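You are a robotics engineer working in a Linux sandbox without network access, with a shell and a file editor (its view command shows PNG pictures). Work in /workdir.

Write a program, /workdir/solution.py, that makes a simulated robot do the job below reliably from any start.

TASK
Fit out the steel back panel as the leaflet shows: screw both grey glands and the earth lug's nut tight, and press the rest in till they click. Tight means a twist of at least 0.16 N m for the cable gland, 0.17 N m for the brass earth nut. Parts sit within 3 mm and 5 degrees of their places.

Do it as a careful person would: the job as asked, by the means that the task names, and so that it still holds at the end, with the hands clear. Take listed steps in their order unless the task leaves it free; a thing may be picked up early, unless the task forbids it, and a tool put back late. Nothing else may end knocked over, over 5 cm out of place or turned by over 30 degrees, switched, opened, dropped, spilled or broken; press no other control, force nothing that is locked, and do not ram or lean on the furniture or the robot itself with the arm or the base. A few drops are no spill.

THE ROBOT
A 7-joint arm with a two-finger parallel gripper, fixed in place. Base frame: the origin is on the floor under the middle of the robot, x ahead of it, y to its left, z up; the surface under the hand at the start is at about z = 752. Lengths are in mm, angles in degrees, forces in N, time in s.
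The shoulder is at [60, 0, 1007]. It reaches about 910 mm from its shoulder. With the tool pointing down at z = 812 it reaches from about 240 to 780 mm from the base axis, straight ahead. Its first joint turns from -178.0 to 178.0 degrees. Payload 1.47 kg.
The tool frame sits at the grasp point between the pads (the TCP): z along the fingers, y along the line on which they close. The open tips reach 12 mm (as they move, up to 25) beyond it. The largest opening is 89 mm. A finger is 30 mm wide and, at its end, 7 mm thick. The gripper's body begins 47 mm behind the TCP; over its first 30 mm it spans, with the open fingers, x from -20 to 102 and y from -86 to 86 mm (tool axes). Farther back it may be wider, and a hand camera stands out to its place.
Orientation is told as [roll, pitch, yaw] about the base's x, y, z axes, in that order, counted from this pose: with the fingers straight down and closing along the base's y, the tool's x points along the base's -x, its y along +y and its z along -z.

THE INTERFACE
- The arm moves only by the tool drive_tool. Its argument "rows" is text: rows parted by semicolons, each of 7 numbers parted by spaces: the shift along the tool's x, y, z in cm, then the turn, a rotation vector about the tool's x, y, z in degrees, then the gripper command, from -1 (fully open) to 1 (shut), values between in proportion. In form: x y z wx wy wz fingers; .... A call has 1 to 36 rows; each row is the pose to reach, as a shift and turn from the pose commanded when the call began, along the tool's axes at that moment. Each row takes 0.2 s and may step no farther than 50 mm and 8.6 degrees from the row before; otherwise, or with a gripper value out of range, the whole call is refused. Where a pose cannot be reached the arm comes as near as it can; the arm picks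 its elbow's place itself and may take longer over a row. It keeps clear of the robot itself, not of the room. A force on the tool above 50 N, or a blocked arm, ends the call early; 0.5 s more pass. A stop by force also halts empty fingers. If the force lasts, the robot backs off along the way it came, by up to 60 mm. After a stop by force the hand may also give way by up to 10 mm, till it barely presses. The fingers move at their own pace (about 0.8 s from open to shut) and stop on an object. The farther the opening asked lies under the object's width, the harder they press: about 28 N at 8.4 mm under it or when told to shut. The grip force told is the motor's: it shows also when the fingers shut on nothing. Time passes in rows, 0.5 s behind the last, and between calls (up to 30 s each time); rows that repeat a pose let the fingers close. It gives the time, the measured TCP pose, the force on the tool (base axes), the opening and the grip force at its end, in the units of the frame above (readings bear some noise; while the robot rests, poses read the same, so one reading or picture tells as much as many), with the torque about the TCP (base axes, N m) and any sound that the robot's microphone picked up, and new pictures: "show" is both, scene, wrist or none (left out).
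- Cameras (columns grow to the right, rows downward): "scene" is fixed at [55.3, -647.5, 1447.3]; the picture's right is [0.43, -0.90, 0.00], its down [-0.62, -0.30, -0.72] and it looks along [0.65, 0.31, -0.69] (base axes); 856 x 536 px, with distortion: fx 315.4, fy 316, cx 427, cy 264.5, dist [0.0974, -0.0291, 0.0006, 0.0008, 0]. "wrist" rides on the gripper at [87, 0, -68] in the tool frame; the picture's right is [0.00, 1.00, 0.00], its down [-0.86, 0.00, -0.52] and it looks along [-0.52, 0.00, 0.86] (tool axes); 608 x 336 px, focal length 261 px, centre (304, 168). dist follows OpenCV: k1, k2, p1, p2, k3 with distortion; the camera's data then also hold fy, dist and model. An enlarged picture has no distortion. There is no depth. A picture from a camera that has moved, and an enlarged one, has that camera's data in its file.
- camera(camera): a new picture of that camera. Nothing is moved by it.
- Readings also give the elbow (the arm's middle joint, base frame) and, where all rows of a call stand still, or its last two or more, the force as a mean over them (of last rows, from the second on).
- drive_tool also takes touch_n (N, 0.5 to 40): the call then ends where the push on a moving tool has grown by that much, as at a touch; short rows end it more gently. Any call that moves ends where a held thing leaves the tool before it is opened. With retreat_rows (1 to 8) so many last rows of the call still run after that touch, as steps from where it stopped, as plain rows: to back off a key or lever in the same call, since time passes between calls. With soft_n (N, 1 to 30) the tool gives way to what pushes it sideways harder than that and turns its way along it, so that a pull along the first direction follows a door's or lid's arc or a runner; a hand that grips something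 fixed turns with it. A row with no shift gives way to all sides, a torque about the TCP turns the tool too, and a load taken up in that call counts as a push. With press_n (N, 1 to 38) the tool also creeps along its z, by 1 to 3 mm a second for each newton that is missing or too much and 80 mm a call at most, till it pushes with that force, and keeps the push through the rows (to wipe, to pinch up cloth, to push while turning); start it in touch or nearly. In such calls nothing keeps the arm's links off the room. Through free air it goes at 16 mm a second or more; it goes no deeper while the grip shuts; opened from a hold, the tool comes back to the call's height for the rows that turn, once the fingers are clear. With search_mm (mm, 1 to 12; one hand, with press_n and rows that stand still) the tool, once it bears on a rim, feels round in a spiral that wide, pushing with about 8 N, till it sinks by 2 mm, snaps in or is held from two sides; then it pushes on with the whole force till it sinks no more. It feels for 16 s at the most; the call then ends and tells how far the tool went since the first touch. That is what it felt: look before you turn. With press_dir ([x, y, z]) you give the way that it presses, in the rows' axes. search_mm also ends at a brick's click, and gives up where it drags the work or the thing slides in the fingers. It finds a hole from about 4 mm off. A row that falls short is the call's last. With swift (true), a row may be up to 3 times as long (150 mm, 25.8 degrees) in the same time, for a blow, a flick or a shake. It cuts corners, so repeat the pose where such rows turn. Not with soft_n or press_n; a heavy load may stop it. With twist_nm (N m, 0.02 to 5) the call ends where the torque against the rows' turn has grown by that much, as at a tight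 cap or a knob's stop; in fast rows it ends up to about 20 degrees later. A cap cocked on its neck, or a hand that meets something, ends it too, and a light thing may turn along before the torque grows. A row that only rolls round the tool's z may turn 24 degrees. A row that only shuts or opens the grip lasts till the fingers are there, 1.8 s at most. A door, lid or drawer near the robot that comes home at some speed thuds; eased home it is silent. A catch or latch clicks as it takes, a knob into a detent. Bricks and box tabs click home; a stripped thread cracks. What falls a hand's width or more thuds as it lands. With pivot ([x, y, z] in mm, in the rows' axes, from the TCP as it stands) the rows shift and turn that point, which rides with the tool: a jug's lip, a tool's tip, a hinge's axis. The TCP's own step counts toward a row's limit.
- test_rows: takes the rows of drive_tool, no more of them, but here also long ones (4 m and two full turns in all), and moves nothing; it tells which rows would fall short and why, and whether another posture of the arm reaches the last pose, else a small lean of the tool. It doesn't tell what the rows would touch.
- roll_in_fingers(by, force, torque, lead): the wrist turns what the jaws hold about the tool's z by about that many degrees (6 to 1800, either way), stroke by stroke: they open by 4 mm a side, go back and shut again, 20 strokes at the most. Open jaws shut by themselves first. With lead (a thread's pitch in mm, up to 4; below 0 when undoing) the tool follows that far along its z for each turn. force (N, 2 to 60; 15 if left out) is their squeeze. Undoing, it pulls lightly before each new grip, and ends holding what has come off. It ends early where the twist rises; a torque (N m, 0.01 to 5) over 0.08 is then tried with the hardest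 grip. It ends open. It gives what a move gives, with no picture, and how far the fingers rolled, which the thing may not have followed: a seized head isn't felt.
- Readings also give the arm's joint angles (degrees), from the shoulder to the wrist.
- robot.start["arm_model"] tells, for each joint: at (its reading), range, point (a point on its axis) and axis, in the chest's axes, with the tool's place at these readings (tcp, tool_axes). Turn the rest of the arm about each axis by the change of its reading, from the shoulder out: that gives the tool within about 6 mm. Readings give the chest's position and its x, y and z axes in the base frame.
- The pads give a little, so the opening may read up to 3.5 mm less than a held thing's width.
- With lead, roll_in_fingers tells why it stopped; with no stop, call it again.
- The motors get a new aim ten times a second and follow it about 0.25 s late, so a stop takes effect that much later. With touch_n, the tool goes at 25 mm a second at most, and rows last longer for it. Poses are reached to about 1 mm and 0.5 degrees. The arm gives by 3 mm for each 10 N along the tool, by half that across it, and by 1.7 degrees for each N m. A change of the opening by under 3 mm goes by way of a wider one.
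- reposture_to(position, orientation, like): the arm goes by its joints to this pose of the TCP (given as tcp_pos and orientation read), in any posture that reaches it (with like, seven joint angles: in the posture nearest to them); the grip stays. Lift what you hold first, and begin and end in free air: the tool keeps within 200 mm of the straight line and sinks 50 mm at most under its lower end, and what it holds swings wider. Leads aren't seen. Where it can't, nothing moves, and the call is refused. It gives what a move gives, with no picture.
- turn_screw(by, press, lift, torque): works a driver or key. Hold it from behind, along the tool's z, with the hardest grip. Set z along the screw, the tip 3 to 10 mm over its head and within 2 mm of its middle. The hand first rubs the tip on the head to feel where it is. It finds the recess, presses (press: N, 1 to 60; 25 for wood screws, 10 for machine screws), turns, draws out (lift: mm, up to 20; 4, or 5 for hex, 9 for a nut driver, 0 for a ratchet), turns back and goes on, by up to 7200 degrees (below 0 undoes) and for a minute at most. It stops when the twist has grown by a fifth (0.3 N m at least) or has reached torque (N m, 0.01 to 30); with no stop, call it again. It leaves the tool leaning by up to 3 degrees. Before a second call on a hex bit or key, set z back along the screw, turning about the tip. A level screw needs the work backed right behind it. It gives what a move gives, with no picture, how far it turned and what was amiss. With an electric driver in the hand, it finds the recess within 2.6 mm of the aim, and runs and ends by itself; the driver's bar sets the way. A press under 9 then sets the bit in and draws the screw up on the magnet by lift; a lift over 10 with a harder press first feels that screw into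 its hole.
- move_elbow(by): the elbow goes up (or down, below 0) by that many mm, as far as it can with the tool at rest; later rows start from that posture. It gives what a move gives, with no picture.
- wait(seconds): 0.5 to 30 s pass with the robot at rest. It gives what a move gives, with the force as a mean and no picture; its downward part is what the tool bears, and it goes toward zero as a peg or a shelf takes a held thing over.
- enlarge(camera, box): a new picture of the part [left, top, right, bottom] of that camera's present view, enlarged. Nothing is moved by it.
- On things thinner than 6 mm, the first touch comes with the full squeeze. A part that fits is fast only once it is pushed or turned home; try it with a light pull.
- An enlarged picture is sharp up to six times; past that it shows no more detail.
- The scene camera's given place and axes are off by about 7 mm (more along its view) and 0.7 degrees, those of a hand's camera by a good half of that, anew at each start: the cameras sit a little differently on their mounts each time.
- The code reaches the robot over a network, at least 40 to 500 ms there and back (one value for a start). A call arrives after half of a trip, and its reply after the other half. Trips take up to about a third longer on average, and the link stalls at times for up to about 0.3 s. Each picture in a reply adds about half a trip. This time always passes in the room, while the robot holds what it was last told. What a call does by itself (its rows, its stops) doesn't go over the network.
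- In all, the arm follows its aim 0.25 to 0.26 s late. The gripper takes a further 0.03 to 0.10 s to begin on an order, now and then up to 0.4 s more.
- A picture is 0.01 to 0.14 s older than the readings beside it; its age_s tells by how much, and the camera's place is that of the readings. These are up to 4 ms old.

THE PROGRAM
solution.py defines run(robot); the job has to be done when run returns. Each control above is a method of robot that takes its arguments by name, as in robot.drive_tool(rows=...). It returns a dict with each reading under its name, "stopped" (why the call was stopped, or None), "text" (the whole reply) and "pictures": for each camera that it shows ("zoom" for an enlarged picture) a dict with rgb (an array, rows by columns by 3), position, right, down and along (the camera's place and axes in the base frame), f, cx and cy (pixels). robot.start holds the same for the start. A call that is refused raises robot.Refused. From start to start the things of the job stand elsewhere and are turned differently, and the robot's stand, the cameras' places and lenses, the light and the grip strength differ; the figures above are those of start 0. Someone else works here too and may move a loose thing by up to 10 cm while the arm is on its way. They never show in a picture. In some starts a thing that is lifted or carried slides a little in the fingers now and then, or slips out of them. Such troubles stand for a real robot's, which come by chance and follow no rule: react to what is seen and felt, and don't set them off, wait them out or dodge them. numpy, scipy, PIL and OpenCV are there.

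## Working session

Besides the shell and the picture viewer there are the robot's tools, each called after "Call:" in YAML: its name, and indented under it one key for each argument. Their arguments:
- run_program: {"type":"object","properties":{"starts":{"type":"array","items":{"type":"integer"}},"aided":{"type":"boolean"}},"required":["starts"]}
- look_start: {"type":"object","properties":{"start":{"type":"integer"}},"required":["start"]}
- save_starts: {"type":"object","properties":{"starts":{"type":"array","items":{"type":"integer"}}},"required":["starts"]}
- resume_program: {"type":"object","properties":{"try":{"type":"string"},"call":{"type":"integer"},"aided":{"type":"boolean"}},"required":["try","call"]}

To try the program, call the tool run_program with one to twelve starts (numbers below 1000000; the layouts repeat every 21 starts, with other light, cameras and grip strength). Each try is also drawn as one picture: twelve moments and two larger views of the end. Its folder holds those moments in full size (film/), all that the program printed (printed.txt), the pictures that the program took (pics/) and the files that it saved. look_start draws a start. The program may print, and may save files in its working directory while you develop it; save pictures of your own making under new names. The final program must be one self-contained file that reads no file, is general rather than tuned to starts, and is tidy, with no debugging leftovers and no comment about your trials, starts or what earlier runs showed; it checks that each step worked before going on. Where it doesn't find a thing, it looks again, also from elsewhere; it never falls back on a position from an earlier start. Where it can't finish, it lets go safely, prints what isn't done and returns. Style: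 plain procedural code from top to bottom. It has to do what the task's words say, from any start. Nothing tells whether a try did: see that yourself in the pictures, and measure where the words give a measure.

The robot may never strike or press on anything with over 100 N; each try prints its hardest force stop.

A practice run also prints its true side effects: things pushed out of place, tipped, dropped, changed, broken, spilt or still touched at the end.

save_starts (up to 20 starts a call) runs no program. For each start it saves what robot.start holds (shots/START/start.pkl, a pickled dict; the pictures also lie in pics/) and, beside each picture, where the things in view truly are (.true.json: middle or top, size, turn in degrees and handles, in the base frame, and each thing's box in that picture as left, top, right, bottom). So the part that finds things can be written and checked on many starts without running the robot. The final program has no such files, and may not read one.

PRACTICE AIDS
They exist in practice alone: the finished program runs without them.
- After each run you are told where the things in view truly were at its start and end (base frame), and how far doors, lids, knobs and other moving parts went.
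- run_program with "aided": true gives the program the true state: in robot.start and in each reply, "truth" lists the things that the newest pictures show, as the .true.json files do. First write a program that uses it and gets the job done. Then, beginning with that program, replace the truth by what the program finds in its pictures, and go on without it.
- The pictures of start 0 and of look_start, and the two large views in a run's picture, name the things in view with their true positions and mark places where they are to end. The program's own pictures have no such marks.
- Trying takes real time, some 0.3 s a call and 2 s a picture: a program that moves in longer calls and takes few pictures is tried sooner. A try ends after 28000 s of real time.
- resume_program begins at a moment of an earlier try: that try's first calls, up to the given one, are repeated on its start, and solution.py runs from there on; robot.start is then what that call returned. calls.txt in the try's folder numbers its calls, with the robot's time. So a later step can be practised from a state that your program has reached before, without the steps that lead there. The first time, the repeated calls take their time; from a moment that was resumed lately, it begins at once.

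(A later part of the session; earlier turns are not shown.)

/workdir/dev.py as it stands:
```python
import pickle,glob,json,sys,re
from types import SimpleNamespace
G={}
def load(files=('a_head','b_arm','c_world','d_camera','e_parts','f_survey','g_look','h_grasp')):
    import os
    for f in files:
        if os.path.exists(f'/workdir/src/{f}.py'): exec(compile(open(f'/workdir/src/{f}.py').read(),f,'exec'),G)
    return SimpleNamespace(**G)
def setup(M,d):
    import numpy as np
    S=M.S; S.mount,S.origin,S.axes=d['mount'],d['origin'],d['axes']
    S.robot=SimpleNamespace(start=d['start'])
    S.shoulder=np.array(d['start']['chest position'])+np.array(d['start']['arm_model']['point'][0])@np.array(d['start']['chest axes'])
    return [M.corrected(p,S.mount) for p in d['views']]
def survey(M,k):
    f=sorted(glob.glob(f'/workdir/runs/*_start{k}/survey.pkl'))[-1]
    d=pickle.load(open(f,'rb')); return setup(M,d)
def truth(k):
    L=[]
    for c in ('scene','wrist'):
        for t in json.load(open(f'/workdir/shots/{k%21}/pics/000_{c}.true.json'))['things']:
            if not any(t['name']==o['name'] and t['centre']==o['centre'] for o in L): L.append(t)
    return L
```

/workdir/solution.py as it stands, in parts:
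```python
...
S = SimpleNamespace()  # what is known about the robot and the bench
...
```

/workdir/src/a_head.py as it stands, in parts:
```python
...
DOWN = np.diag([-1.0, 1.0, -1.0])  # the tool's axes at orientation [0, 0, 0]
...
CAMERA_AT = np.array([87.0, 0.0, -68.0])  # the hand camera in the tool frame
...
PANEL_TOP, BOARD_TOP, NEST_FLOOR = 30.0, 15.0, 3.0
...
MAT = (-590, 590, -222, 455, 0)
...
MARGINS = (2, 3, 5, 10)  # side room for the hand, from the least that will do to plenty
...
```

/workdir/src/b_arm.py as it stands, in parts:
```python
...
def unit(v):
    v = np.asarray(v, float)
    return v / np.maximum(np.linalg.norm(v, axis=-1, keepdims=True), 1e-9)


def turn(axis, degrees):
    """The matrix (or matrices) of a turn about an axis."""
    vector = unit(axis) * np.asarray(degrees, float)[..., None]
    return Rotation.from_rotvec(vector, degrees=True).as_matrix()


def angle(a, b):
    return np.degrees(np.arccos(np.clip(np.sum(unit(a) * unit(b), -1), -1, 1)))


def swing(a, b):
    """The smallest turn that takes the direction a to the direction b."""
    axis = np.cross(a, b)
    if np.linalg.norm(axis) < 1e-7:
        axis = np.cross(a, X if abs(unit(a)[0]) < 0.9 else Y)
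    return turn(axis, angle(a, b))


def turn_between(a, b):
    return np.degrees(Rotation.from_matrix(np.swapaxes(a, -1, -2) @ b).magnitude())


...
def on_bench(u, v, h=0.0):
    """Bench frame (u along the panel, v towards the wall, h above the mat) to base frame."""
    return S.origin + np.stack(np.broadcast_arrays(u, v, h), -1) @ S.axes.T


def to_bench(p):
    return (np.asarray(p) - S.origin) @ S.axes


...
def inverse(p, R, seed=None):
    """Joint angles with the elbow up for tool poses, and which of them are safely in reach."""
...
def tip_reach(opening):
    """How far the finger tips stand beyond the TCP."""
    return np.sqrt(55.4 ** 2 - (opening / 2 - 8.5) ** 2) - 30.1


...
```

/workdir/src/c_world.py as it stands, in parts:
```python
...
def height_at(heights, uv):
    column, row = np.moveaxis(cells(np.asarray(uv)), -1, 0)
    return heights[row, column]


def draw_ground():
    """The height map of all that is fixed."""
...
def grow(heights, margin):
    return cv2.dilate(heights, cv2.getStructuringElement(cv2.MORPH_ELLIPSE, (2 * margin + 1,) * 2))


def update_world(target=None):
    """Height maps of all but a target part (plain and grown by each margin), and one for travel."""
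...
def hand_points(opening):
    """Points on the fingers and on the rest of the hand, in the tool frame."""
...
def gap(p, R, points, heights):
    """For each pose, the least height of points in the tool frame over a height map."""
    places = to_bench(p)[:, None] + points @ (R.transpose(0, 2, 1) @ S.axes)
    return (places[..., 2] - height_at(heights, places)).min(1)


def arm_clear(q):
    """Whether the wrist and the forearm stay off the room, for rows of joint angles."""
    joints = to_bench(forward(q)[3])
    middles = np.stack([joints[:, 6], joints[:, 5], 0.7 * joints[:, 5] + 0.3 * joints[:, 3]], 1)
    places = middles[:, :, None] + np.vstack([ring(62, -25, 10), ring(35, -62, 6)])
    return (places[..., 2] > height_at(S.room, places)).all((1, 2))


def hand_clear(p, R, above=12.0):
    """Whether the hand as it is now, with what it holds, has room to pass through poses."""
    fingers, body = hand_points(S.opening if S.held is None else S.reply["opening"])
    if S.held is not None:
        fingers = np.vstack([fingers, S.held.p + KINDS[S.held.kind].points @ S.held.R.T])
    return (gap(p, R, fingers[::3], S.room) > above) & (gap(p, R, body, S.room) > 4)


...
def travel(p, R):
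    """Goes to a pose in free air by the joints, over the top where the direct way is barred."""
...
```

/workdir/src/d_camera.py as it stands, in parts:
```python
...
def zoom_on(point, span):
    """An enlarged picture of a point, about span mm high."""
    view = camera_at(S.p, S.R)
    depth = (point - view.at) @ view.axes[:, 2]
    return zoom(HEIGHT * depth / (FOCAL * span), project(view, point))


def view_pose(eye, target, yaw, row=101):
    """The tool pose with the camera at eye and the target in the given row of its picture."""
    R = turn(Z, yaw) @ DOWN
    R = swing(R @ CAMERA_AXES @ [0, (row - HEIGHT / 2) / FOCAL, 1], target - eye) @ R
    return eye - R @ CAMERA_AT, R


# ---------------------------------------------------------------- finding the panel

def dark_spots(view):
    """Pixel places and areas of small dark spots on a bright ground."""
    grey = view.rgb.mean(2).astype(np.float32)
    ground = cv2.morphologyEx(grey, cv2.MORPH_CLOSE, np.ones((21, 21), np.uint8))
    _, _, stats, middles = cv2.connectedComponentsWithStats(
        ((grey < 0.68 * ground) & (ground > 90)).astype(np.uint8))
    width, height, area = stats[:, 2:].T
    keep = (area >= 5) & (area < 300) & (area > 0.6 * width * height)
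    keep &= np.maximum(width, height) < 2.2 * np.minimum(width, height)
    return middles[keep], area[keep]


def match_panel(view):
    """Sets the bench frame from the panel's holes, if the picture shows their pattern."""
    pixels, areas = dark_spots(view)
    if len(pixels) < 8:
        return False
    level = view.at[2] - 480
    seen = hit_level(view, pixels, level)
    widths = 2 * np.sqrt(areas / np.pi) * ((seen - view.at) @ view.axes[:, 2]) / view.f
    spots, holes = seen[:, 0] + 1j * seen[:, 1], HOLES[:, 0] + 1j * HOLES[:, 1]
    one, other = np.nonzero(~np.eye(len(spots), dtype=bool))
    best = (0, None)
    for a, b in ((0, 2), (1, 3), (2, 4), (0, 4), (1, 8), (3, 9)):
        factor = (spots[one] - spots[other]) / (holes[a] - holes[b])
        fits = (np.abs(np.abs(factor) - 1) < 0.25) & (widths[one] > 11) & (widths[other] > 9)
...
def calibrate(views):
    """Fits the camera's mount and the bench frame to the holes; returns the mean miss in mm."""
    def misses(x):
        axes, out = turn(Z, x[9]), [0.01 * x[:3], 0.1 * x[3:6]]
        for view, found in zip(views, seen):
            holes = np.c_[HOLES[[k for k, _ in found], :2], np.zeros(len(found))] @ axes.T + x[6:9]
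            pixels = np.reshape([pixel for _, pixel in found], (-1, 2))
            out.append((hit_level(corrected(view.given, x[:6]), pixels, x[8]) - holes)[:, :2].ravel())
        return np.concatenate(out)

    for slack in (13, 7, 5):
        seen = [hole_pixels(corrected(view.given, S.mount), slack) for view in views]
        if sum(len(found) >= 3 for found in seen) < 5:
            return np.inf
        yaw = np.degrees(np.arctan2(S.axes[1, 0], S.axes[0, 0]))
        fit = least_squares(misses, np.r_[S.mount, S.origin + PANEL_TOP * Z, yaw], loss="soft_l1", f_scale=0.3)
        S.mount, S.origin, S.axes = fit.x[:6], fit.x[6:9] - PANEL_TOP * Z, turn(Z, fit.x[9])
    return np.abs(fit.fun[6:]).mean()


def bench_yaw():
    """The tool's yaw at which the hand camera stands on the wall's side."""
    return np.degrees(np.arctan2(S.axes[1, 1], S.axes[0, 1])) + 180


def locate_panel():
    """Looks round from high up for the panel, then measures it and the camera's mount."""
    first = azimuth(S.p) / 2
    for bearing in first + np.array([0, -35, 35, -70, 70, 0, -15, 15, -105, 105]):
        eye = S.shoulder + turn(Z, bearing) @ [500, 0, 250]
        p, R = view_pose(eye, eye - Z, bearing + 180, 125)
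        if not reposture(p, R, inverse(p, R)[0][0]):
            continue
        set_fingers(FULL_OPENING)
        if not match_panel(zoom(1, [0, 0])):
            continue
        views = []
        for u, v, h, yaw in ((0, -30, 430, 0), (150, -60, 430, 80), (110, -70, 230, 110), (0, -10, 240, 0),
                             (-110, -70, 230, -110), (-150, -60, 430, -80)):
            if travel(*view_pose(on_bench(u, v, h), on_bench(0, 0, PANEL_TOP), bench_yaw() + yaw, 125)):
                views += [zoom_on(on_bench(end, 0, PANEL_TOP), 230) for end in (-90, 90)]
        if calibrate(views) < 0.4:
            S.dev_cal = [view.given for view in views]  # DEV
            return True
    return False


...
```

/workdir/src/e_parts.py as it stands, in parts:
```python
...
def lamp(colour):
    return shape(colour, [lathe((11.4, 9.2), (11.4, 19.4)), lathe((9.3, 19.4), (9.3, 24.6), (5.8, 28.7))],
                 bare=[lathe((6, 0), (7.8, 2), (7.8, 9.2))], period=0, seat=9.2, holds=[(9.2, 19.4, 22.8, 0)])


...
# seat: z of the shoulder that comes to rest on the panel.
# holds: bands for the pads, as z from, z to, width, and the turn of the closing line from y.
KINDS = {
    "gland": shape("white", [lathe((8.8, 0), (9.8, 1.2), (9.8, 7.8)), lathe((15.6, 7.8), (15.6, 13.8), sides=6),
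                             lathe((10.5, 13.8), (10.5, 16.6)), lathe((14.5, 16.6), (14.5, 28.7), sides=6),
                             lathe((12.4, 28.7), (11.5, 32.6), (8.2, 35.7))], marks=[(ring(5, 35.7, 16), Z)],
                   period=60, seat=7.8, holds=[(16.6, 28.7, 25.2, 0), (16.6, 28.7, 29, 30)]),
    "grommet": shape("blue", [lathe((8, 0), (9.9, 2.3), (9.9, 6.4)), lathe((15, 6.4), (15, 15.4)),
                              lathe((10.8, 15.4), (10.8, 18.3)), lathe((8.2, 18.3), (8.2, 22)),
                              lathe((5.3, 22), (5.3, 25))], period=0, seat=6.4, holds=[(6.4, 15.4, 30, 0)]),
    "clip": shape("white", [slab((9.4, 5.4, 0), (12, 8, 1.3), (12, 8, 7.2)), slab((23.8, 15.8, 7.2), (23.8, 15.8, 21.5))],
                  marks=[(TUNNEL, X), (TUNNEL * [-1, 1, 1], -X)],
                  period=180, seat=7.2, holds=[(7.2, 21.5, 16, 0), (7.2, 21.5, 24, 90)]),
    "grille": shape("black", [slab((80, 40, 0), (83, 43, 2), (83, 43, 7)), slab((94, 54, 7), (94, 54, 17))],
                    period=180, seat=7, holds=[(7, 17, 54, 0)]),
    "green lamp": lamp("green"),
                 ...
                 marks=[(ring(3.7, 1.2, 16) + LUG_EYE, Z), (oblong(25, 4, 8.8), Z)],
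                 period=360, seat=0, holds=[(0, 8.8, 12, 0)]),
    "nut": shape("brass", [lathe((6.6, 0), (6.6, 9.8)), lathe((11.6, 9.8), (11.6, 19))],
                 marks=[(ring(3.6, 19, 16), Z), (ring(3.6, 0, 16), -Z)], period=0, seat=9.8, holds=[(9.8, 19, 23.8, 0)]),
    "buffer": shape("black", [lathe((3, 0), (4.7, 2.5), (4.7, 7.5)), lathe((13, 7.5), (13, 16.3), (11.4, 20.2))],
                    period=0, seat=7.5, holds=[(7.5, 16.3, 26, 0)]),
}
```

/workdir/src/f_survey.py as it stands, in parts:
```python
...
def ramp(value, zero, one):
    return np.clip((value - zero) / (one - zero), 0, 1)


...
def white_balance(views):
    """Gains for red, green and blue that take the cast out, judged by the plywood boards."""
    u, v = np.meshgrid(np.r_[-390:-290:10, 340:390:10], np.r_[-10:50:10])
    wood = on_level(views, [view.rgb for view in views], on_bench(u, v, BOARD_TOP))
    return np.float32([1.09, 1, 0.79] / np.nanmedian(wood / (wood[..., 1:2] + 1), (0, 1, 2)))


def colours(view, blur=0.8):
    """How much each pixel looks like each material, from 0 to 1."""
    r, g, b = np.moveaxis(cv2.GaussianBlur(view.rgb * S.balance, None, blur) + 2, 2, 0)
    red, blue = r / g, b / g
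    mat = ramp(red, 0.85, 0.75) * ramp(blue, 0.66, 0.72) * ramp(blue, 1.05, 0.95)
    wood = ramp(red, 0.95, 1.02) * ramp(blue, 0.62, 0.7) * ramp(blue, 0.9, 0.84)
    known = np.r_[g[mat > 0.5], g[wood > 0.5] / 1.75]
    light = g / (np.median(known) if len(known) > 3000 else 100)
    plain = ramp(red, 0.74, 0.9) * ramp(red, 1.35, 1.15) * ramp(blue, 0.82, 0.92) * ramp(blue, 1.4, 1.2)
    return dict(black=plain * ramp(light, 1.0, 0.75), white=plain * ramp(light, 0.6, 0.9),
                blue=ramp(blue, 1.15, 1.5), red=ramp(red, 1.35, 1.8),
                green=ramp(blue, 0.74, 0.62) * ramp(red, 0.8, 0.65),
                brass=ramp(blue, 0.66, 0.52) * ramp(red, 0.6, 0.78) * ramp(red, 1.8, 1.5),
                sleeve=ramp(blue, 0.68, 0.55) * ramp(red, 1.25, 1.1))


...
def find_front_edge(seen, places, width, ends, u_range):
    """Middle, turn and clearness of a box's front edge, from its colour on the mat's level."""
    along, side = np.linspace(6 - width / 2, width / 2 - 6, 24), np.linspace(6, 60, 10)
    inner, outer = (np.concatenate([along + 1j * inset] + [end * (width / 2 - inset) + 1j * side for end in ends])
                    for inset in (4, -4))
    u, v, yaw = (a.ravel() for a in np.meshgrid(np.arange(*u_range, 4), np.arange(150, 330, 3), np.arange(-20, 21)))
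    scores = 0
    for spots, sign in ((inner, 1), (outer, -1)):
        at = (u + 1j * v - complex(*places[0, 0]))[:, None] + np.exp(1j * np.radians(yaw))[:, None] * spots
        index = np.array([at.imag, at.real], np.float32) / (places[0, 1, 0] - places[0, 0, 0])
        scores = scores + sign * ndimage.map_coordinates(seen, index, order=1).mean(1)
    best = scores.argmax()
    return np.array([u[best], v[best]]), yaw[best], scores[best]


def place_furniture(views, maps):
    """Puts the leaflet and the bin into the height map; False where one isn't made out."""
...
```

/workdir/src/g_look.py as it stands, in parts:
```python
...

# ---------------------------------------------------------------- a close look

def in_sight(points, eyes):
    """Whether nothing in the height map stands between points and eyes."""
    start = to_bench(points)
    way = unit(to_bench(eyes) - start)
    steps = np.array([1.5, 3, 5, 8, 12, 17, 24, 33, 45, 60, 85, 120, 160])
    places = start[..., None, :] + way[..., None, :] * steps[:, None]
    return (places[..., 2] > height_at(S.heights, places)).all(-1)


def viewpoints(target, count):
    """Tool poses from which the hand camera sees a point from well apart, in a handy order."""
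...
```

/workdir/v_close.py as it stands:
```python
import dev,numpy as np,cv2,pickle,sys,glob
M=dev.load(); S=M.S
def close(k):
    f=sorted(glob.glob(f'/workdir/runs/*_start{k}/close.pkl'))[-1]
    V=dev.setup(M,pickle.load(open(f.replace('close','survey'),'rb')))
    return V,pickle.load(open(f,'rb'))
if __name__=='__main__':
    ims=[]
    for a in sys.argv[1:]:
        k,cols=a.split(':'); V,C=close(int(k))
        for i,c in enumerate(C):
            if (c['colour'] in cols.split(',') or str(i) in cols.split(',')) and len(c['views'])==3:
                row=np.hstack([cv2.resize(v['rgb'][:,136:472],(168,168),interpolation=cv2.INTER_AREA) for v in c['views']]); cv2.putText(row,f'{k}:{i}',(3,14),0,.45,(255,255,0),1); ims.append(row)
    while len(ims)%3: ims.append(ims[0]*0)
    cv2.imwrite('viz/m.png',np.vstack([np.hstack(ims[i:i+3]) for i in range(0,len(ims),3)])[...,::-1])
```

View /workdir/start0/pics/000_scene.png

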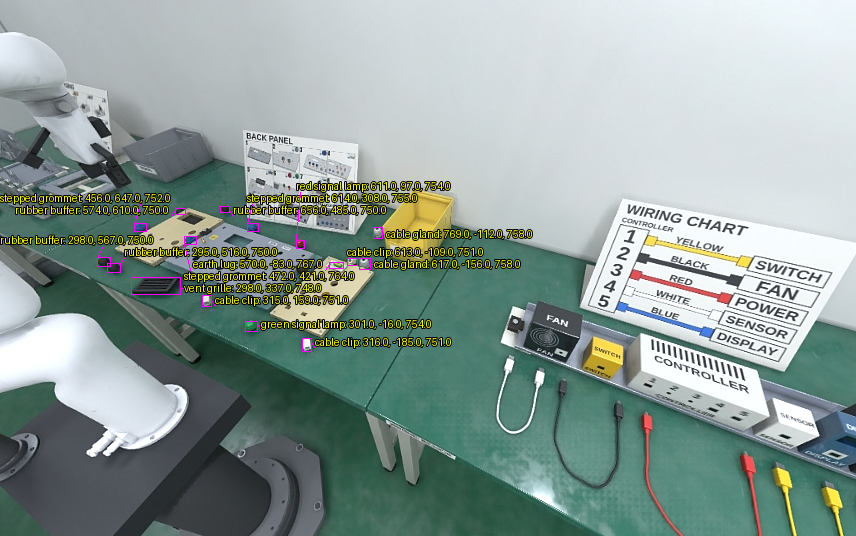

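```bash
cd /workdir && cat > t_list.py <<'E'
import numpy as np,dev,glob,pickle
M=dev.load(); S=M.S
for k in range(20):
    T=dev.truth(k)
    try: dev.survey(M,k)
    except Exception as e: print(k,'nosurvey'); continue
    out=[]
    for t in T:
        if 'leaflet' in t['name'] or 'panel' in t['name']: continue
        c=np.array(t['centre']); b=M.to_bench(c); r=np.linalg.norm((c-S.shoulder)[:2])
        near=min([np.linalg.norm(c[:2]-o['centre'][:2]) for o in T if o is not t and 'leaflet' not in o['name'] and 'panel' not in o['name']])
        if t.get('tilt',0)>6 or r>715 or r<200 or near<36: out.append(f"{t['name'].split()[-1]}({b[0]:.0f},{b[1]:.0f},{b[2]:.0f}) t{t.get('tilt',0):.0f} r{r:.0f}"+(f" n{near:.0f}" if near<40 else ''))
    print(k,len(T),'; '.join(out))
E
python3 t_list.py; cat t_fit.py
```

```text
0 16 buffer(-410,99,11) t43 r798; buffer(-285,181,11) t0 r768; grommet(-108,139,16) t48 r634; grommet(-447,-19,13) t0 r759; clip(309,138,12) t43 r564; gland(312,294,19) t0 r718
1 16 buffer(-318,228,10) t0 r756; clip(454,79,11) t0 r759; clip(291,191,11) t0 r757
2 16 buffer(-224,-113,17) t12 r417; lamp(407,178,14) t0 r761; gland(344,192,18) t0 r742
3 16 buffer(-114,-172,10) t0 r194; lamp(219,115,19) t11 r577; lamp(416,162,14) t0 r739; gland(443,19,13) t93 r667
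4 16 grommet(-454,49,13) t0 r719; clip(375,-151,9) t90 r453; grille(-273,226,9) t0 r762; lamp(352,183,15) t0 r715; lamp(5,-170,15) t180 r298; gland(434,63,14) t93 r653
5 16 buffer(-186,-128,11) t41 r459; buffer(-483,-100,11) t0 r722; buffer(-413,49,11) t0 r747
6 16 buffer(-411,27,11) t42 r714; buffer(-255,134,11) t46 r682; grille(-374,262,8) t0 r856
7 16 buffer(-267,186,10) t0 r731; grommet(-466,99,12) t0 r802
8 16 buffer(-344,-135,11) t43 r571; grommet(-482,79,12) t0 r815; grommet(-361,75,17) t18 r729; grille(-198,149,11) t7 r702; lamp(220,-39,19) t11 r456; gland(299,244,18) t0 r750
9 16 buffer(-227,134,12) t42 r777; buffer(-326,84,14) t0 r797; buffer(-64,160,12) t180 r725; grommet(-442,-126,13) t0 r751; clip(221,-91,12) t16 r425; clip(253,-136,13) t39 r383; grille(-245,223,9) t0 r862
10 16 buffer(-436,26,19) t0 r834; buffer(-222,26,26) t10 r653; grommet(-474,-167,21) t0 r799; grille(-334,86,26) t0 r779; gland(281,-163,22) t93 r203
11 16 buffer(-493,34,10) t0 r755; buffer(-272,-135,11) t43 r479; grommet(-315,205,12) t0 r782; clip(329,198,11) t0 r732; grille(-449,173,8) t0 r829
12 16 buffer(-339,77,13) t41 r615; clip(104,150,8) t90 r592; lamp(451,-99,14) t180 r558; lamp(254,244,14) t0 r722
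13 16 lamp(452,137,14) t0 r742
14 16 buffer(-314,176,15) t0 r820; grommet(-208,165,17) t0 r736; gland(-21,158,18) t93 r615; nut(221,81,20) t10 r452
15 16 buffer(-316,-136,10) t43 r325; clip(221,-118,11) t19 r476; lamp(479,-50,11) t90 r728; gland(476,62,13) t93 r788
16 16 buffer(-303,85,14) t41 r665; buffer(-225,48,18) t9 r594; grommet(-432,150,13) t0 r791; grille(-319,215,9) t0 r786; lamp(481,104,15) t0 r734; gland(420,-167,14) t93 r493
17 16 buffer(-447,155,11) t0 r825; buffer(-255,180,11) t0 r720; grille(-493,-71,9) t0 r730
18 16 buffer(-437,82,10) t0 r803; buffer(-357,178,10) t0 r819; grommet(-462,-53,12) t0 r738; grille(-335,85,17) t0 r733; lamp(252,153,11) t90 r625
19 16 buffer(-410,22,11) t43 r706; buffer(-480,31,10) t0 r761; clip(432,-49,8) t90 r601; clip(220,-60,13) t26 r484; clip(432,128,11) t0 r746
import dev,numpy as np,cv2,pickle,sys,glob,time
from v_close import close,M,S
S.ground=M.draw_ground(); S.furniture=0*S.ground; S.parts=[]; M.update_world()
NAME={'gland':'gland','grommet':'grommet','clip':'clip','grille':'grille','green lamp':'green','red lamp':'red','lug':'lug','nut':'nut','buffer':'buffer'}
def overlay(view,kind,p,R,size=250,span=None):
    at,ac,w,b=M.visible_edges(kind,p,R,view.at); c=M.project(view,p+R@kind.middle)
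    px=M.project(view,at); half=span or max(np.abs(px-c).max()*1.25,40); k=size/2/half
    A=np.float32([[k,0,size/2-k*c[0]],[0,k,size/2-k*c[1]]]); im=cv2.warpAffine(view.rgb,A,(size,size),flags=cv2.INTER_CUBIC)
    if kind.colour=='black': im=(255*(im/255.)**.6).astype(np.uint8)
    for q,bb in zip(px,b): cv2.circle(im,tuple(((q-c)*k*16+size*8).astype(int)),14,(255,0,255) if bb else (255,160,0),-1,cv2.LINE_AA,4)
    return im
def run(k,sel=None):
    V,C=close(k); S.balance=M.white_balance(V); T=dev.truth(k); out=[]
    for i,c in enumerate(C):
        if sel and not(str(i) in sel or c['colour'] in sel) or len(c['views'])<2: continue
        views=[M.corrected(v,S.mount) for v in c['views']]; t=time.time(); res=[]
        for n,kind in M.KINDS.items():
            if kind.colour==c['colour'].replace('lug','sleeve') and (n!='grille' or c['width']>45):
                b=M.to_bench(c['p']); pocket=-385<b[0]<-285 and 55<b[1]<115 and n=='buffer'
                res.append((*M.fit_pose(kind,views,M.on_bench(-335,85,15) if pocket else c['p'],(32,12) if pocket else (15,15) if n in('grille','lug') else (7.5,7.5)),n))
        res.sort(key=lambda r:-r[0]); sc,p,R,n=res[0]; kind=M.KINDS[n]; mid=p+R@kind.middle
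        TT=T+[x for x in (c['truth'] or []) if 'nut' in x['name']]
        tt=min(TT,key=lambda x:np.linalg.norm(x['centre']-mid)); e=mid-tt['centre']
        s=f"{k}:{i} {n} {sc:.2f}"+''.join(f' ({r[3]} {r[0]:.2f})' for r in res[1:])+f" tilt {M.angle(R[:,2],M.Z):.0f}"
        if np.linalg.norm(e)<30:
            s+=f"/{tt['tilt']} e {e.round(1)}"
            if kind.period and tt['tilt']<5: s+=f" yaw {(np.degrees(np.arctan2(R[1,0],R[0,0]))-tt['yaw']+kind.period/2)%kind.period-kind.period/2:.1f}"
            if NAME[n] not in tt['name']: s+=' WRONG'
        else: s+=' none'
        out.append(dict(s=s,n=n,p=p,R=R,sc=sc,views=views,tt=tt,e=e,t=time.time()-t))
    return out
if __name__=='__main__':
    ims=[]
    for a in sys.argv[1:]:
        k,_,sel=a.partition(':')
        for o in run(int(k),sel.split(',') if sel else None):
            print(o['s'],f"{o['t']:.0f}s"); row=np.hstack([overlay(v,M.KINDS[o['n']],o['p'],o['R']) for v in o['views']]+[np.zeros((250,250,3),np.uint8)]*(3-len(o['views'])))
            cv2.putText(row,o['s'][:24],(3,14),0,.5,(255,255,0),1); ims.append(row)
    ims=ims[:12]
    while len(ims)%2: ims.append(ims[0]*0)
    cv2.imwrite('viz/m.png',np.vstack([np.hstack(ims[i:i+2]) for i in range(0,len(ims),2)])[...,::-1])
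```

```bash
cd /workdir && python3 - <<'E'
import re
def sub(f,a,b):
    s=open(f).read(); assert a in s,(f,a); open(f,'w').write(s.replace(a,b))
# viewpoints moves to the camera section and becomes general
s=open('src/g_look.py').read()
i=s.index('\n\n# ---------------------------------------------------------------- a close look')
open('src/g_look.py','w').write(s[:i])
sub('src/c_world.py','''def arm_clear(q):''','''def in_sight(points, eyes):
    """Whether nothing in the height map stands between points and eyes."""
    start = to_bench(points)
    way = unit(to_bench(eyes) - start)
    steps = np.array([1.5, 3, 5, 8, 12, 17, 24, 33, 45, 60, 85, 120, 160])
    places = start[..., None, :] + way[..., None, :] * steps[:, None]
    return (places[..., 2] > height_at(S.heights, places)).all(-1)


def arm_clear(q):''')
sub('src/c_world.py','''    places = to_bench(p)[:, None] + points @ (R.transpose(0, 2, 1) @ S.axes)
    return (places[..., 2] - height_at(heights, places)).min(1)
''','''    least = np.empty(len(p))
    for first in range(0, len(p), 200):
        batch = slice(first, first + 200)
        places = to_bench(p[batch])[:, None] + points @ (R[batch].transpose(0, 2, 1) @ S.axes)
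        least[batch] = (places[..., 2] - height_at(heights, places)).min(1)
    return least
''')
sub('src/d_camera.py','''    return eye - R @ CAMERA_AT, R

''','''    return eye - R @ CAMERA_AT, R


def viewpoints(target, count, distance=195, slants=(42, 54, 28), variety=0.0):
    """Tool poses from which the hand camera sees a point from well apart.

    Earlier slants are liked better; variety is the weight given to turning the tool differently.
    """
    poses, eyes, costs = [], [], []
    for bearing in range(0, 360, 20):
        for rank, slant in enumerate(slants):
            eye = target + distance * turn(Z, bearing) @ turn(Y, slant) @ Z
            for roll in (0, -50, 50, -110, 110, 180):
                poses.append(view_pose(eye, target, bearing + 180 + roll, 140))
                eyes.append(eye)
                costs.append(7 * rank + abs(roll) / 10)
    p, R, eyes = np.array([pose[0] for pose in poses]), np.array([pose[1] for pose in poses]), np.array(eyes)
    q, usable = inverse(p, R)
    usable &= hand_clear(p, R, 20) & arm_clear(q) & in_sight(target + 8 * Z, eyes)
    costs = np.array(costs) + 15 * ~in_sight(target - 8 * Z, eyes) + 1000 * ~usable
    apart, now, chosen = np.full(len(p), 60 + 200 * variety), np.array(S.reply["joint angles"]), []
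    for _ in range(count):
        best = np.argmin(costs - apart + np.abs(q - now).sum(1) / 25)
        if usable[best]:
            chosen.append((p[best], R[best]))
        turned = turn_between(R, R[best]) / 2 + angle(R[:, :, 2], R[best, :, 2])
        apart, now = np.minimum(apart, angle(eyes - target, eyes[best] - target) + variety * turned), q[best]
    return chosen

''')
sub('src/d_camera.py','''        views = []
        for u, v, h, yaw in ((0, -30, 430, 0), (150, -60, 430, 80), (110, -70, 230, 110), (0, -10, 240, 0),
                             (-110, -70, 230, -110), (-150, -60, 430, -80)):
            if travel(*view_pose(on_bench(u, v, h), on_bench(0, 0, PANEL_TOP), bench_yaw() + yaw, 125)):
                views += [zoom_on(on_bench(end, 0, PANEL_TOP), 230) for end in (-90, 90)]
        if calibrate(views) < 0.4:
''','''        views = []
        for u, count, distance in ((0, 3, 360), (-80, 3, 220), (80, 3, 220)):
            middle = on_bench(u, -10, PANEL_TOP)
            for pose in viewpoints(middle, count, distance, (30, 12), 1.0):
                if travel(*pose):
                    views.append(zoom_on(middle, 230))
        if calibrate(views) < 0.4:
''')
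sub('src/d_camera.py','''        if sum(len(found) >= 3 for found in seen) < 5:''','''        if sum(len(found) >= 3 for found in seen) < 6:''')
sub('src/f_survey.py','''    u, v, yaw = (a.ravel() for a in np.meshgrid(np.arange(*u_range, 4), np.arange(150, 330, 3), np.arange(-20, 21)))
    scores = 0
    for spots, sign in ((inner, 1), (outer, -1)):
        at = (u + 1j * v - complex(*places[0, 0]))[:, None] + np.exp(1j * np.radians(yaw))[:, None] * spots
        index = np.array([at.imag, at.real], np.float32) / (places[0, 1, 0] - places[0, 0, 0])
        scores = scores + sign * ndimage.map_coordinates(seen, index, order=1).mean(1)
    best = scores.argmax()
    return np.array([u[best], v[best]]), yaw[best], scores[best]
''','''    u, v = (a.ravel() for a in np.meshgrid(np.arange(*u_range, 4), np.arange(150, 330, 3)))
    found = []
    for yaw in range(-20, 21):
        scores = 0
        for spots, sign in ((inner, 1), (outer, -1)):
            at = (u + 1j * v - complex(*places[0, 0]))[:, None] + np.exp(1j * np.radians(yaw)) * spots
            index = np.array([at.imag, at.real]) / (places[0, 1, 0] - places[0, 0, 0])
            scores = scores + sign * ndimage.map_coordinates(seen, index, order=1).mean(1)
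        best = scores.argmax()
        found.append((np.array([u[best], v[best]]), yaw, scores[best]))
    return max(found, key=lambda edge: edge[2])
''')
sub('src/f_survey.py','''    return dict(black=plain * ramp(light, 1.0, 0.75), white=plain * ramp(light, 0.6, 0.9),
                blue=ramp(blue, 1.15, 1.5), red=ramp(red, 1.35, 1.8),
                green=ramp(blue, 0.74, 0.62) * ramp(red, 0.8, 0.65),
                brass=ramp(blue, 0.66, 0.52) * ramp(red, 0.6, 0.78) * ramp(red, 1.8, 1.5),
                sleeve=ramp(blue, 0.68, 0.55) * ramp(red, 1.25, 1.1))
''','''    maps = dict(black=plain * ramp(light, 1.0, 0.75), white=plain * ramp(light, 0.6, 0.9),
                blue=ramp(blue, 1.15, 1.5), red=ramp(red, 1.35, 1.8),
                green=ramp(blue, 0.74, 0.62) * ramp(red, 0.8, 0.65),
                brass=ramp(blue, 0.66, 0.52) * ramp(red, 0.6, 0.78) * ramp(red, 1.8, 1.5),
                sleeve=ramp(blue, 0.68, 0.55) * ramp(red, 1.25, 1.1))
    return {colour: likeness.astype(np.float16) for colour, likeness in maps.items()}
''')
sub('src/e_parts.py','''# holds: bands''','''# rests: the tilts at which it stays where it is put down.
# holds: bands''')
sub('src/e_parts.py','''period=0, seat=9.2, holds''','''period=0, seat=9.2, rests=(0, 90), holds''')
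sub('src/e_parts.py','''period=60, seat=7.8, holds''','''period=60, seat=7.8, rests=(0, 92), holds''')
sub('src/e_parts.py','''period=0, seat=6.4, holds''','''period=0, seat=6.4, rests=(0, 48, 90), holds''')
sub('src/e_parts.py','''period=180, seat=7.2, holds''','''period=180, seat=7.2, rests=(0, 90), holds''')
sub('src/e_parts.py','''period=180, seat=7, holds''','''period=180, seat=7, rests=(0, 90), holds''')
sub('src/e_parts.py','''period=360, seat=0, holds=[(0, 8.8, 12, 0)]''','''period=360, seat=0, rests=(0,), holds=[(0, 8.8, 12, 0), (0, 8.8, 12, 180)]''')
sub('src/e_parts.py','''period=0, seat=9.8, holds''','''period=0, seat=9.8, rests=(0, 90), holds''')
sub('src/e_parts.py','''period=0, seat=7.5, holds''','''period=0, seat=7.5, rests=(0, 42, 90), holds''')
E
cat > src/h_grasp.py <<'E'


# ---------------------------------------------------------------- choosing a grasp

def spins(kind):
    """The turns about its axis that leave a part looking the same."""
    return np.arange(0, 360, kind.period or 15)


def grasps(kind, hold):
    """Ways to take a part by a band: its poses in the hand, how far the hand leans, and their costs."""
    low, high, width, offset = hold
    half, tip = (high - low) / 2, tip_reach(width)
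    spin, lean, aside, depth = (a.ravel() for a in np.meshgrid(
        offset + spins(kind), np.arange(-165, 181, 15), np.arange(-9, 10, 3), half - 2 + np.arange(-2, 7, 2)))
    R = (turn(Z, spin) @ turn(Y, lean) @ DOWN).transpose(0, 2, 1)
    middle = np.c_[aside, 0 * aside, tip - depth]
    band = middle[:, None] + np.linspace(-half, half, 9)[:, None] * R[:, None, :, 2]
    covered = 2 * half * ramp(np.minimum(15 - np.abs(band[..., 0]), tip - band[..., 2]), 0, 4).mean(1)
    keep = covered > 2.4
    cost = 60 / covered[keep] + np.abs(aside[keep]) / 2
    return (middle - R[:, :, 2] * (low + half))[keep], R[keep], lean[keep], cost


def tool_at(p, R, held_p, held_R):
    """The tool's poses that give a held part the poses p, R."""
    axes = R @ np.swapaxes(held_R, -1, -2)
    return p - (axes @ held_p[..., None])[..., 0], axes


def awkwardness(p, R, width, opening):
    """What it costs to come to tool poses and work the fingers there; infinite without room or reach."""
    fingers, body = hand_points(opening)
    fingers = np.vstack([fingers, hand_points(width)[0][::2]])
    tilt = angle(R[:, :, 2], -Z)
    cost, left = np.full(len(p), np.inf), np.nonzero(tilt < 68)[0]
    for margin, heights in zip(MARGINS, S.grown):
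        left = left[gap(p[left], R[left], fingers, heights) > 1.0]
        cost[left] = 60 / margin + tilt[left] / 6
    left = np.nonzero(np.isfinite(cost))[0]
    for back in (0, 8, 20, 40):
        left = left[gap(p[left] - back * R[left, :, 2], R[left], fingers[::2], S.grown[0]) > 1.0]
        left = left[gap(p[left] - back * R[left, :, 2], R[left], body, S.grown[-1]) > 4]
    for way in (0 * p, 45 * Z + 0 * p, -STAND_OFF * R[:, :, 2]):
        if len(left):
            q, reachable = inverse((p + way)[left], R[left])
            cost[left] += np.abs(q[:, 6]) / 100 + np.abs(q[:, 4]) / 100 + 4 * ramp(q[:, 3], 40, 15)
            left = left[reachable & arm_clear(q)]
    return np.where(np.isin(np.arange(len(p)), left), cost, np.inf)


def place_poses(job, held):
    """Tool poses that seat a held part in its place, the handiest first."""
    turned = S.axes @ turn(Z, spins(KINDS[job.kind]))
    p, R = tool_at(job.p, turned, held.p, held.R)
    cost = awkwardness(p, R, held.width, held.width + 7)
    return [(job.p, turned[k]) for k in np.argsort(cost) if np.isfinite(cost[k])]


def resting_tilts(kind, p, R, lean, width, opening):
    """For poses in the hand, the least tilt at which the part can be put on a flat; NaN for none."""
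    fingers, body = hand_points(opening)
    fingers = np.vstack([fingers, hand_points(width)[0]])
    best = np.full(len(p), np.nan)
    for tilt in kind.rests[::-1]:
        for sign in (-1, 1):
            up = turn(Y, sign * tilt - lean) @ Z @ DOWN
            floor = np.sum(p * up, 1) + (np.einsum("ni,nij->nj", up, R) @ kind.points.T).min(1)
            fine = ((up @ fingers.T).min(1) > floor + 1.2) & ((up @ body.T).min(1) > floor + 5) & (up[:, 2] < -0.4)
            best[fine] = sign * tilt
    return best


def plan_grasp(part, job):
    """The best grasp of a part: one that can seat it, else one to put it down in a better way."""
    kind, options = KINDS[part.kind], []
    turned = swing(Z, part.R[:, 2]) if not kind.period else part.R
    if angle(part.R[:, 2], Z) < 5:
        turned = swing(part.R[:, 2], Z) @ part.R
    elif not kind.period:
        turned = turn(Z, np.degrees(np.arctan2(part.R[1, 2], part.R[0, 2]))) @ turn(Y, angle(part.R[:, 2], Z))
    origin = part.p + (part.R - turned) @ kind.middle
    for hold in kind.holds:
        width, across = hold[2], np.ptp(kind.points @ turn(Z, hold[3]) @ Y)
        held_p, held_R, lean, cost = grasps(kind, hold)
        p, R = tool_at(origin, turned, held_p, held_R)
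        cost += np.abs(R[:, 2, 1]) * 40
        for slack, dear in ((11, 0), (5, 15)):
            total = cost + dear + awkwardness(p, R, width, across + slack)
            usable = np.nonzero(np.isfinite(total))[0]
            tilts = resting_tilts(kind, held_p[usable], held_R[usable], lean[usable], width, across + 6)
            for k, tilt in zip(usable, tilts):
                grasp = SimpleNamespace(pose=(p[k], R[k]), opening=across + slack, across=across, width=width,
                                        kind=part.kind, p=held_p[k], R=held_R[k], lean=lean[k], tilt=tilt)
                if job and lean[k] == 0 and hold is kind.holds[0]:
                    options.append((total[k], True, grasp))
                if np.isfinite(tilt):
                    options.append((total[k] + 45 + abs(tilt), False, grasp))
    tried = set()
    for _, direct, grasp in sorted(options, key=lambda option: option[0]):
        key = (direct, *grasp.p.round(1), grasp.lean)
        if key not in tried and (place_poses(job, grasp) if direct else rest_poses(grasp, part.p)):
            grasp.direct = direct
            return grasp
        tried.add(key)
    return None


def rest_poses(held, near):
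    """Poses on free, flat and well reached places for putting a held part down, the handiest first."""
    kind = KINDS[held.kind]
    u, v = (a.ravel() for a in np.meshgrid(np.arange(-540, 541, 10), np.arange(MAT[2] + 40, 250, 10)))
    level = np.uint8(grow(S.heights, 1) == -grow(-S.heights, 1))
    room = height_at(cv2.distanceTransform(level, cv2.DIST_L2, 3), np.c_[u, v]) - np.abs(kind.points[:, 0]).max()
    spots = on_bench(u, v, height_at(S.heights, np.c_[u, v]))
    reach = np.linalg.norm((spots - S.shoulder)[:, :2], axis=1)
    cost = (np.maximum(np.abs(reach - 470) - 70, 0) / 6 + np.maximum(45 - room, 0) + np.maximum(-160 - v, 0) / 2
            + np.linalg.norm(spots - near, axis=1) / 60)
    chosen = []
    for k in np.argsort(cost):
        free = room[k] > 12 and to_bench(spots[k])[2] < BOARD_TOP + 1
        if free and len(chosen) < 12 and all(np.linalg.norm(spots[k] - spots[other]) > 35 for other in chosen):
            chosen.append(k)
    chosen, yaw = (a.ravel() for a in np.meshgrid(chosen, np.arange(0, 360, 15)))
    up = held.R.T @ DOWN @ turn(Y, held.tilt - held.lean) @ Z if held.tilt else Z
    R = turn(Z, yaw) @ swing(up, Z)
    p = spots[chosen] - R @ kind.middle * [1, 1, 0] - (kind.points @ up).min() * Z
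    cost = cost[chosen] + awkwardness(*tool_at(p, R, held.p, held.R), held.width, held.across + 6)
    return [(p[k], R[k]) for k in np.argsort(cost) if np.isfinite(cost[k])]
E
sed -i 's/^MARGINS = .*/&\nSTAND_OFF = 62.0  # how far back the hand waits, and looks, before it takes a part/' src/a_head.py
cat > t_plan.py <<'E'
import numpy as np,dev,sys,time,pickle,os
from types import SimpleNamespace as N
M=dev.load(); S=M.S
NAME={'gland':'gland','grommet':'grommet','clip':'clip','grille':'grille','green':'green lamp','red':'red lamp','lug':'lug','nut':'nut','buffer':'buffer'}
JOBS=[('gland',112,-62),('gland',48,-62),('grommet',-15,-62),('grommet',-65,-62),('grommet',-115,-62),('clip',130,0),('clip',75,0),('clip',20,0),('grille',-70,52),('green lamp',40,62),('red lamp',95,62),('lug',-131,0),('nut',-155,0),('buffer',168,83),('buffer',-168,83),('buffer',168,-83),('buffer',-168,-83)]
def setup(k):
    V=dev.survey(M,k); S.ground=M.draw_ground(); S.balance=M.white_balance(V); M.place_furniture(V,[M.colours(v) for v in V])
    S.parts=[]
    for o in pickle.load(open(f'viz/fit{k}.pkl','rb'))[:-1]:
        if o['sc']>0.12: S.parts.append(N(kind=o['n'],p=o['p'],R=o['R'],solid=True,seated=False))
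def run(k):
    setup(k)
    for kind,u,v in JOBS:
        K=M.KINDS[kind]; job=N(kind=kind,p=M.on_bench(u,v,30-K.seat if kind!='nut' else 31.2))
        c=[p for p in S.parts if p.kind==kind and not p.seated]
        if not c: print('no',kind); continue
        part=c[0]; s=f"{k} {kind} {M.to_bench(part.p).round()} t{M.angle(part.R[:,2],M.Z):.0f}:"; t=time.time()
        for it in range(4):
            M.update_world(part); g=M.plan_grasp(part,job)
            if g is None: s+=' NONE'; break
            s+=f" [lean {g.lean} tool {M.angle(g.pose[1][:,2],-M.Z):.0f} x{(g.p+g.R@K.middle)[0]:.0f} op{g.opening-g.across:.0f}"
            if g.direct: s+=' direct]'; break
            part.p,part.R=M.rest_poses(g,part.p)[0]; s+=f" ->{g.tilt:.0f} at {M.to_bench(part.p).round()}]"
        part.p,part.R,part.seated=job.p,S.axes,True
        if it or 'NONE' in s or 'tool 0' not in s or 'op5' in s: print(s,f'{time.time()-t:.0f}s')
for k in sys.argv[1:]: run(int(k))
E
ls viz/*.pkl; time python3 t_plan.py 12 15
```

```text
viz/fit11.pkl
viz/fit12.pkl
viz/fit13.pkl
viz/fit15.pkl
viz/fit16.pkl
viz/fit17.pkl
viz/fit19.pkl
12 gland [  43. -180.    1.] t0: [lean -15 tool 15 x1 op11 ->0 at [-480. -142.    0.]] [lean 0 tool 0 x-0 op11 direct] 13s
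12 clip [103. 140.   9.] t91: [lean 105 tool 14 x-6 op11 ->90 at [-471. -157.    8.]] [lean 90 tool 0 x-4 op11 ->90 at [-471. -157.    8.]] [lean 90 tool 0 x-4 op11 ->90 at [-471. -157.    8.]] [lean 90 tool 0 x-4 op11 ->90 at [-471. -157.    8.]] 4s
12 green lamp [451. -99.  29.] t179: [lean 150 tool 30 x-6 op11 ->90 at [453. -60.  11.]] [lean 60 tool 30 x-3 op11 ->0 at [460. -72.   0.]] [lean 0 tool 0 x0 op11 direct] 23s
12 buffer [-338.   72.    6.] t42: [lean 45 tool 3 x-7 op11 ->0 at [-470. -122.    0.]] [lean 0 tool 0 x0 op11 direct] 9s
15 gland [488.  75.  14.] t94: [lean 60 tool 34 x-1 op11 ->0 at [-470.  -22.    0.]] [lean 0 tool 0 x-0 op11 direct] 6s
15 grommet [-321.   77.    3.] t0: [lean 0 tool 0 x-6 op5 direct] 1s
15 clip [ 224. -117.    1.] t17: [lean -30 tool 13 x11 op11 ->0 at [-460. -132.    0.]] [lean 0 tool 0 x0 op11 direct] 2s
15 red lamp [492. -54.  11.] t90: [lean 60 tool 30 x-3 op11 ->0 at [-460. -132.    0.]] [lean 0 tool 0 x0 op11 direct] 9s
15 nut [441. 110.  -1.] t1: [lean 30 tool 30 x-2 op11 ->0 at [-480. -102.    0.]] [lean 0 tool 0 x0 op11 direct] 14s
15 buffer [-316. -128.    3.] t42: [lean 45 tool 3 x-10 op11 ->0 at [-470.   28.    0.]] [lean 0 tool 0 x0 op11 direct] 9s
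real	3m35.636s
user	3m43.739s
sys	0m2.451s
```

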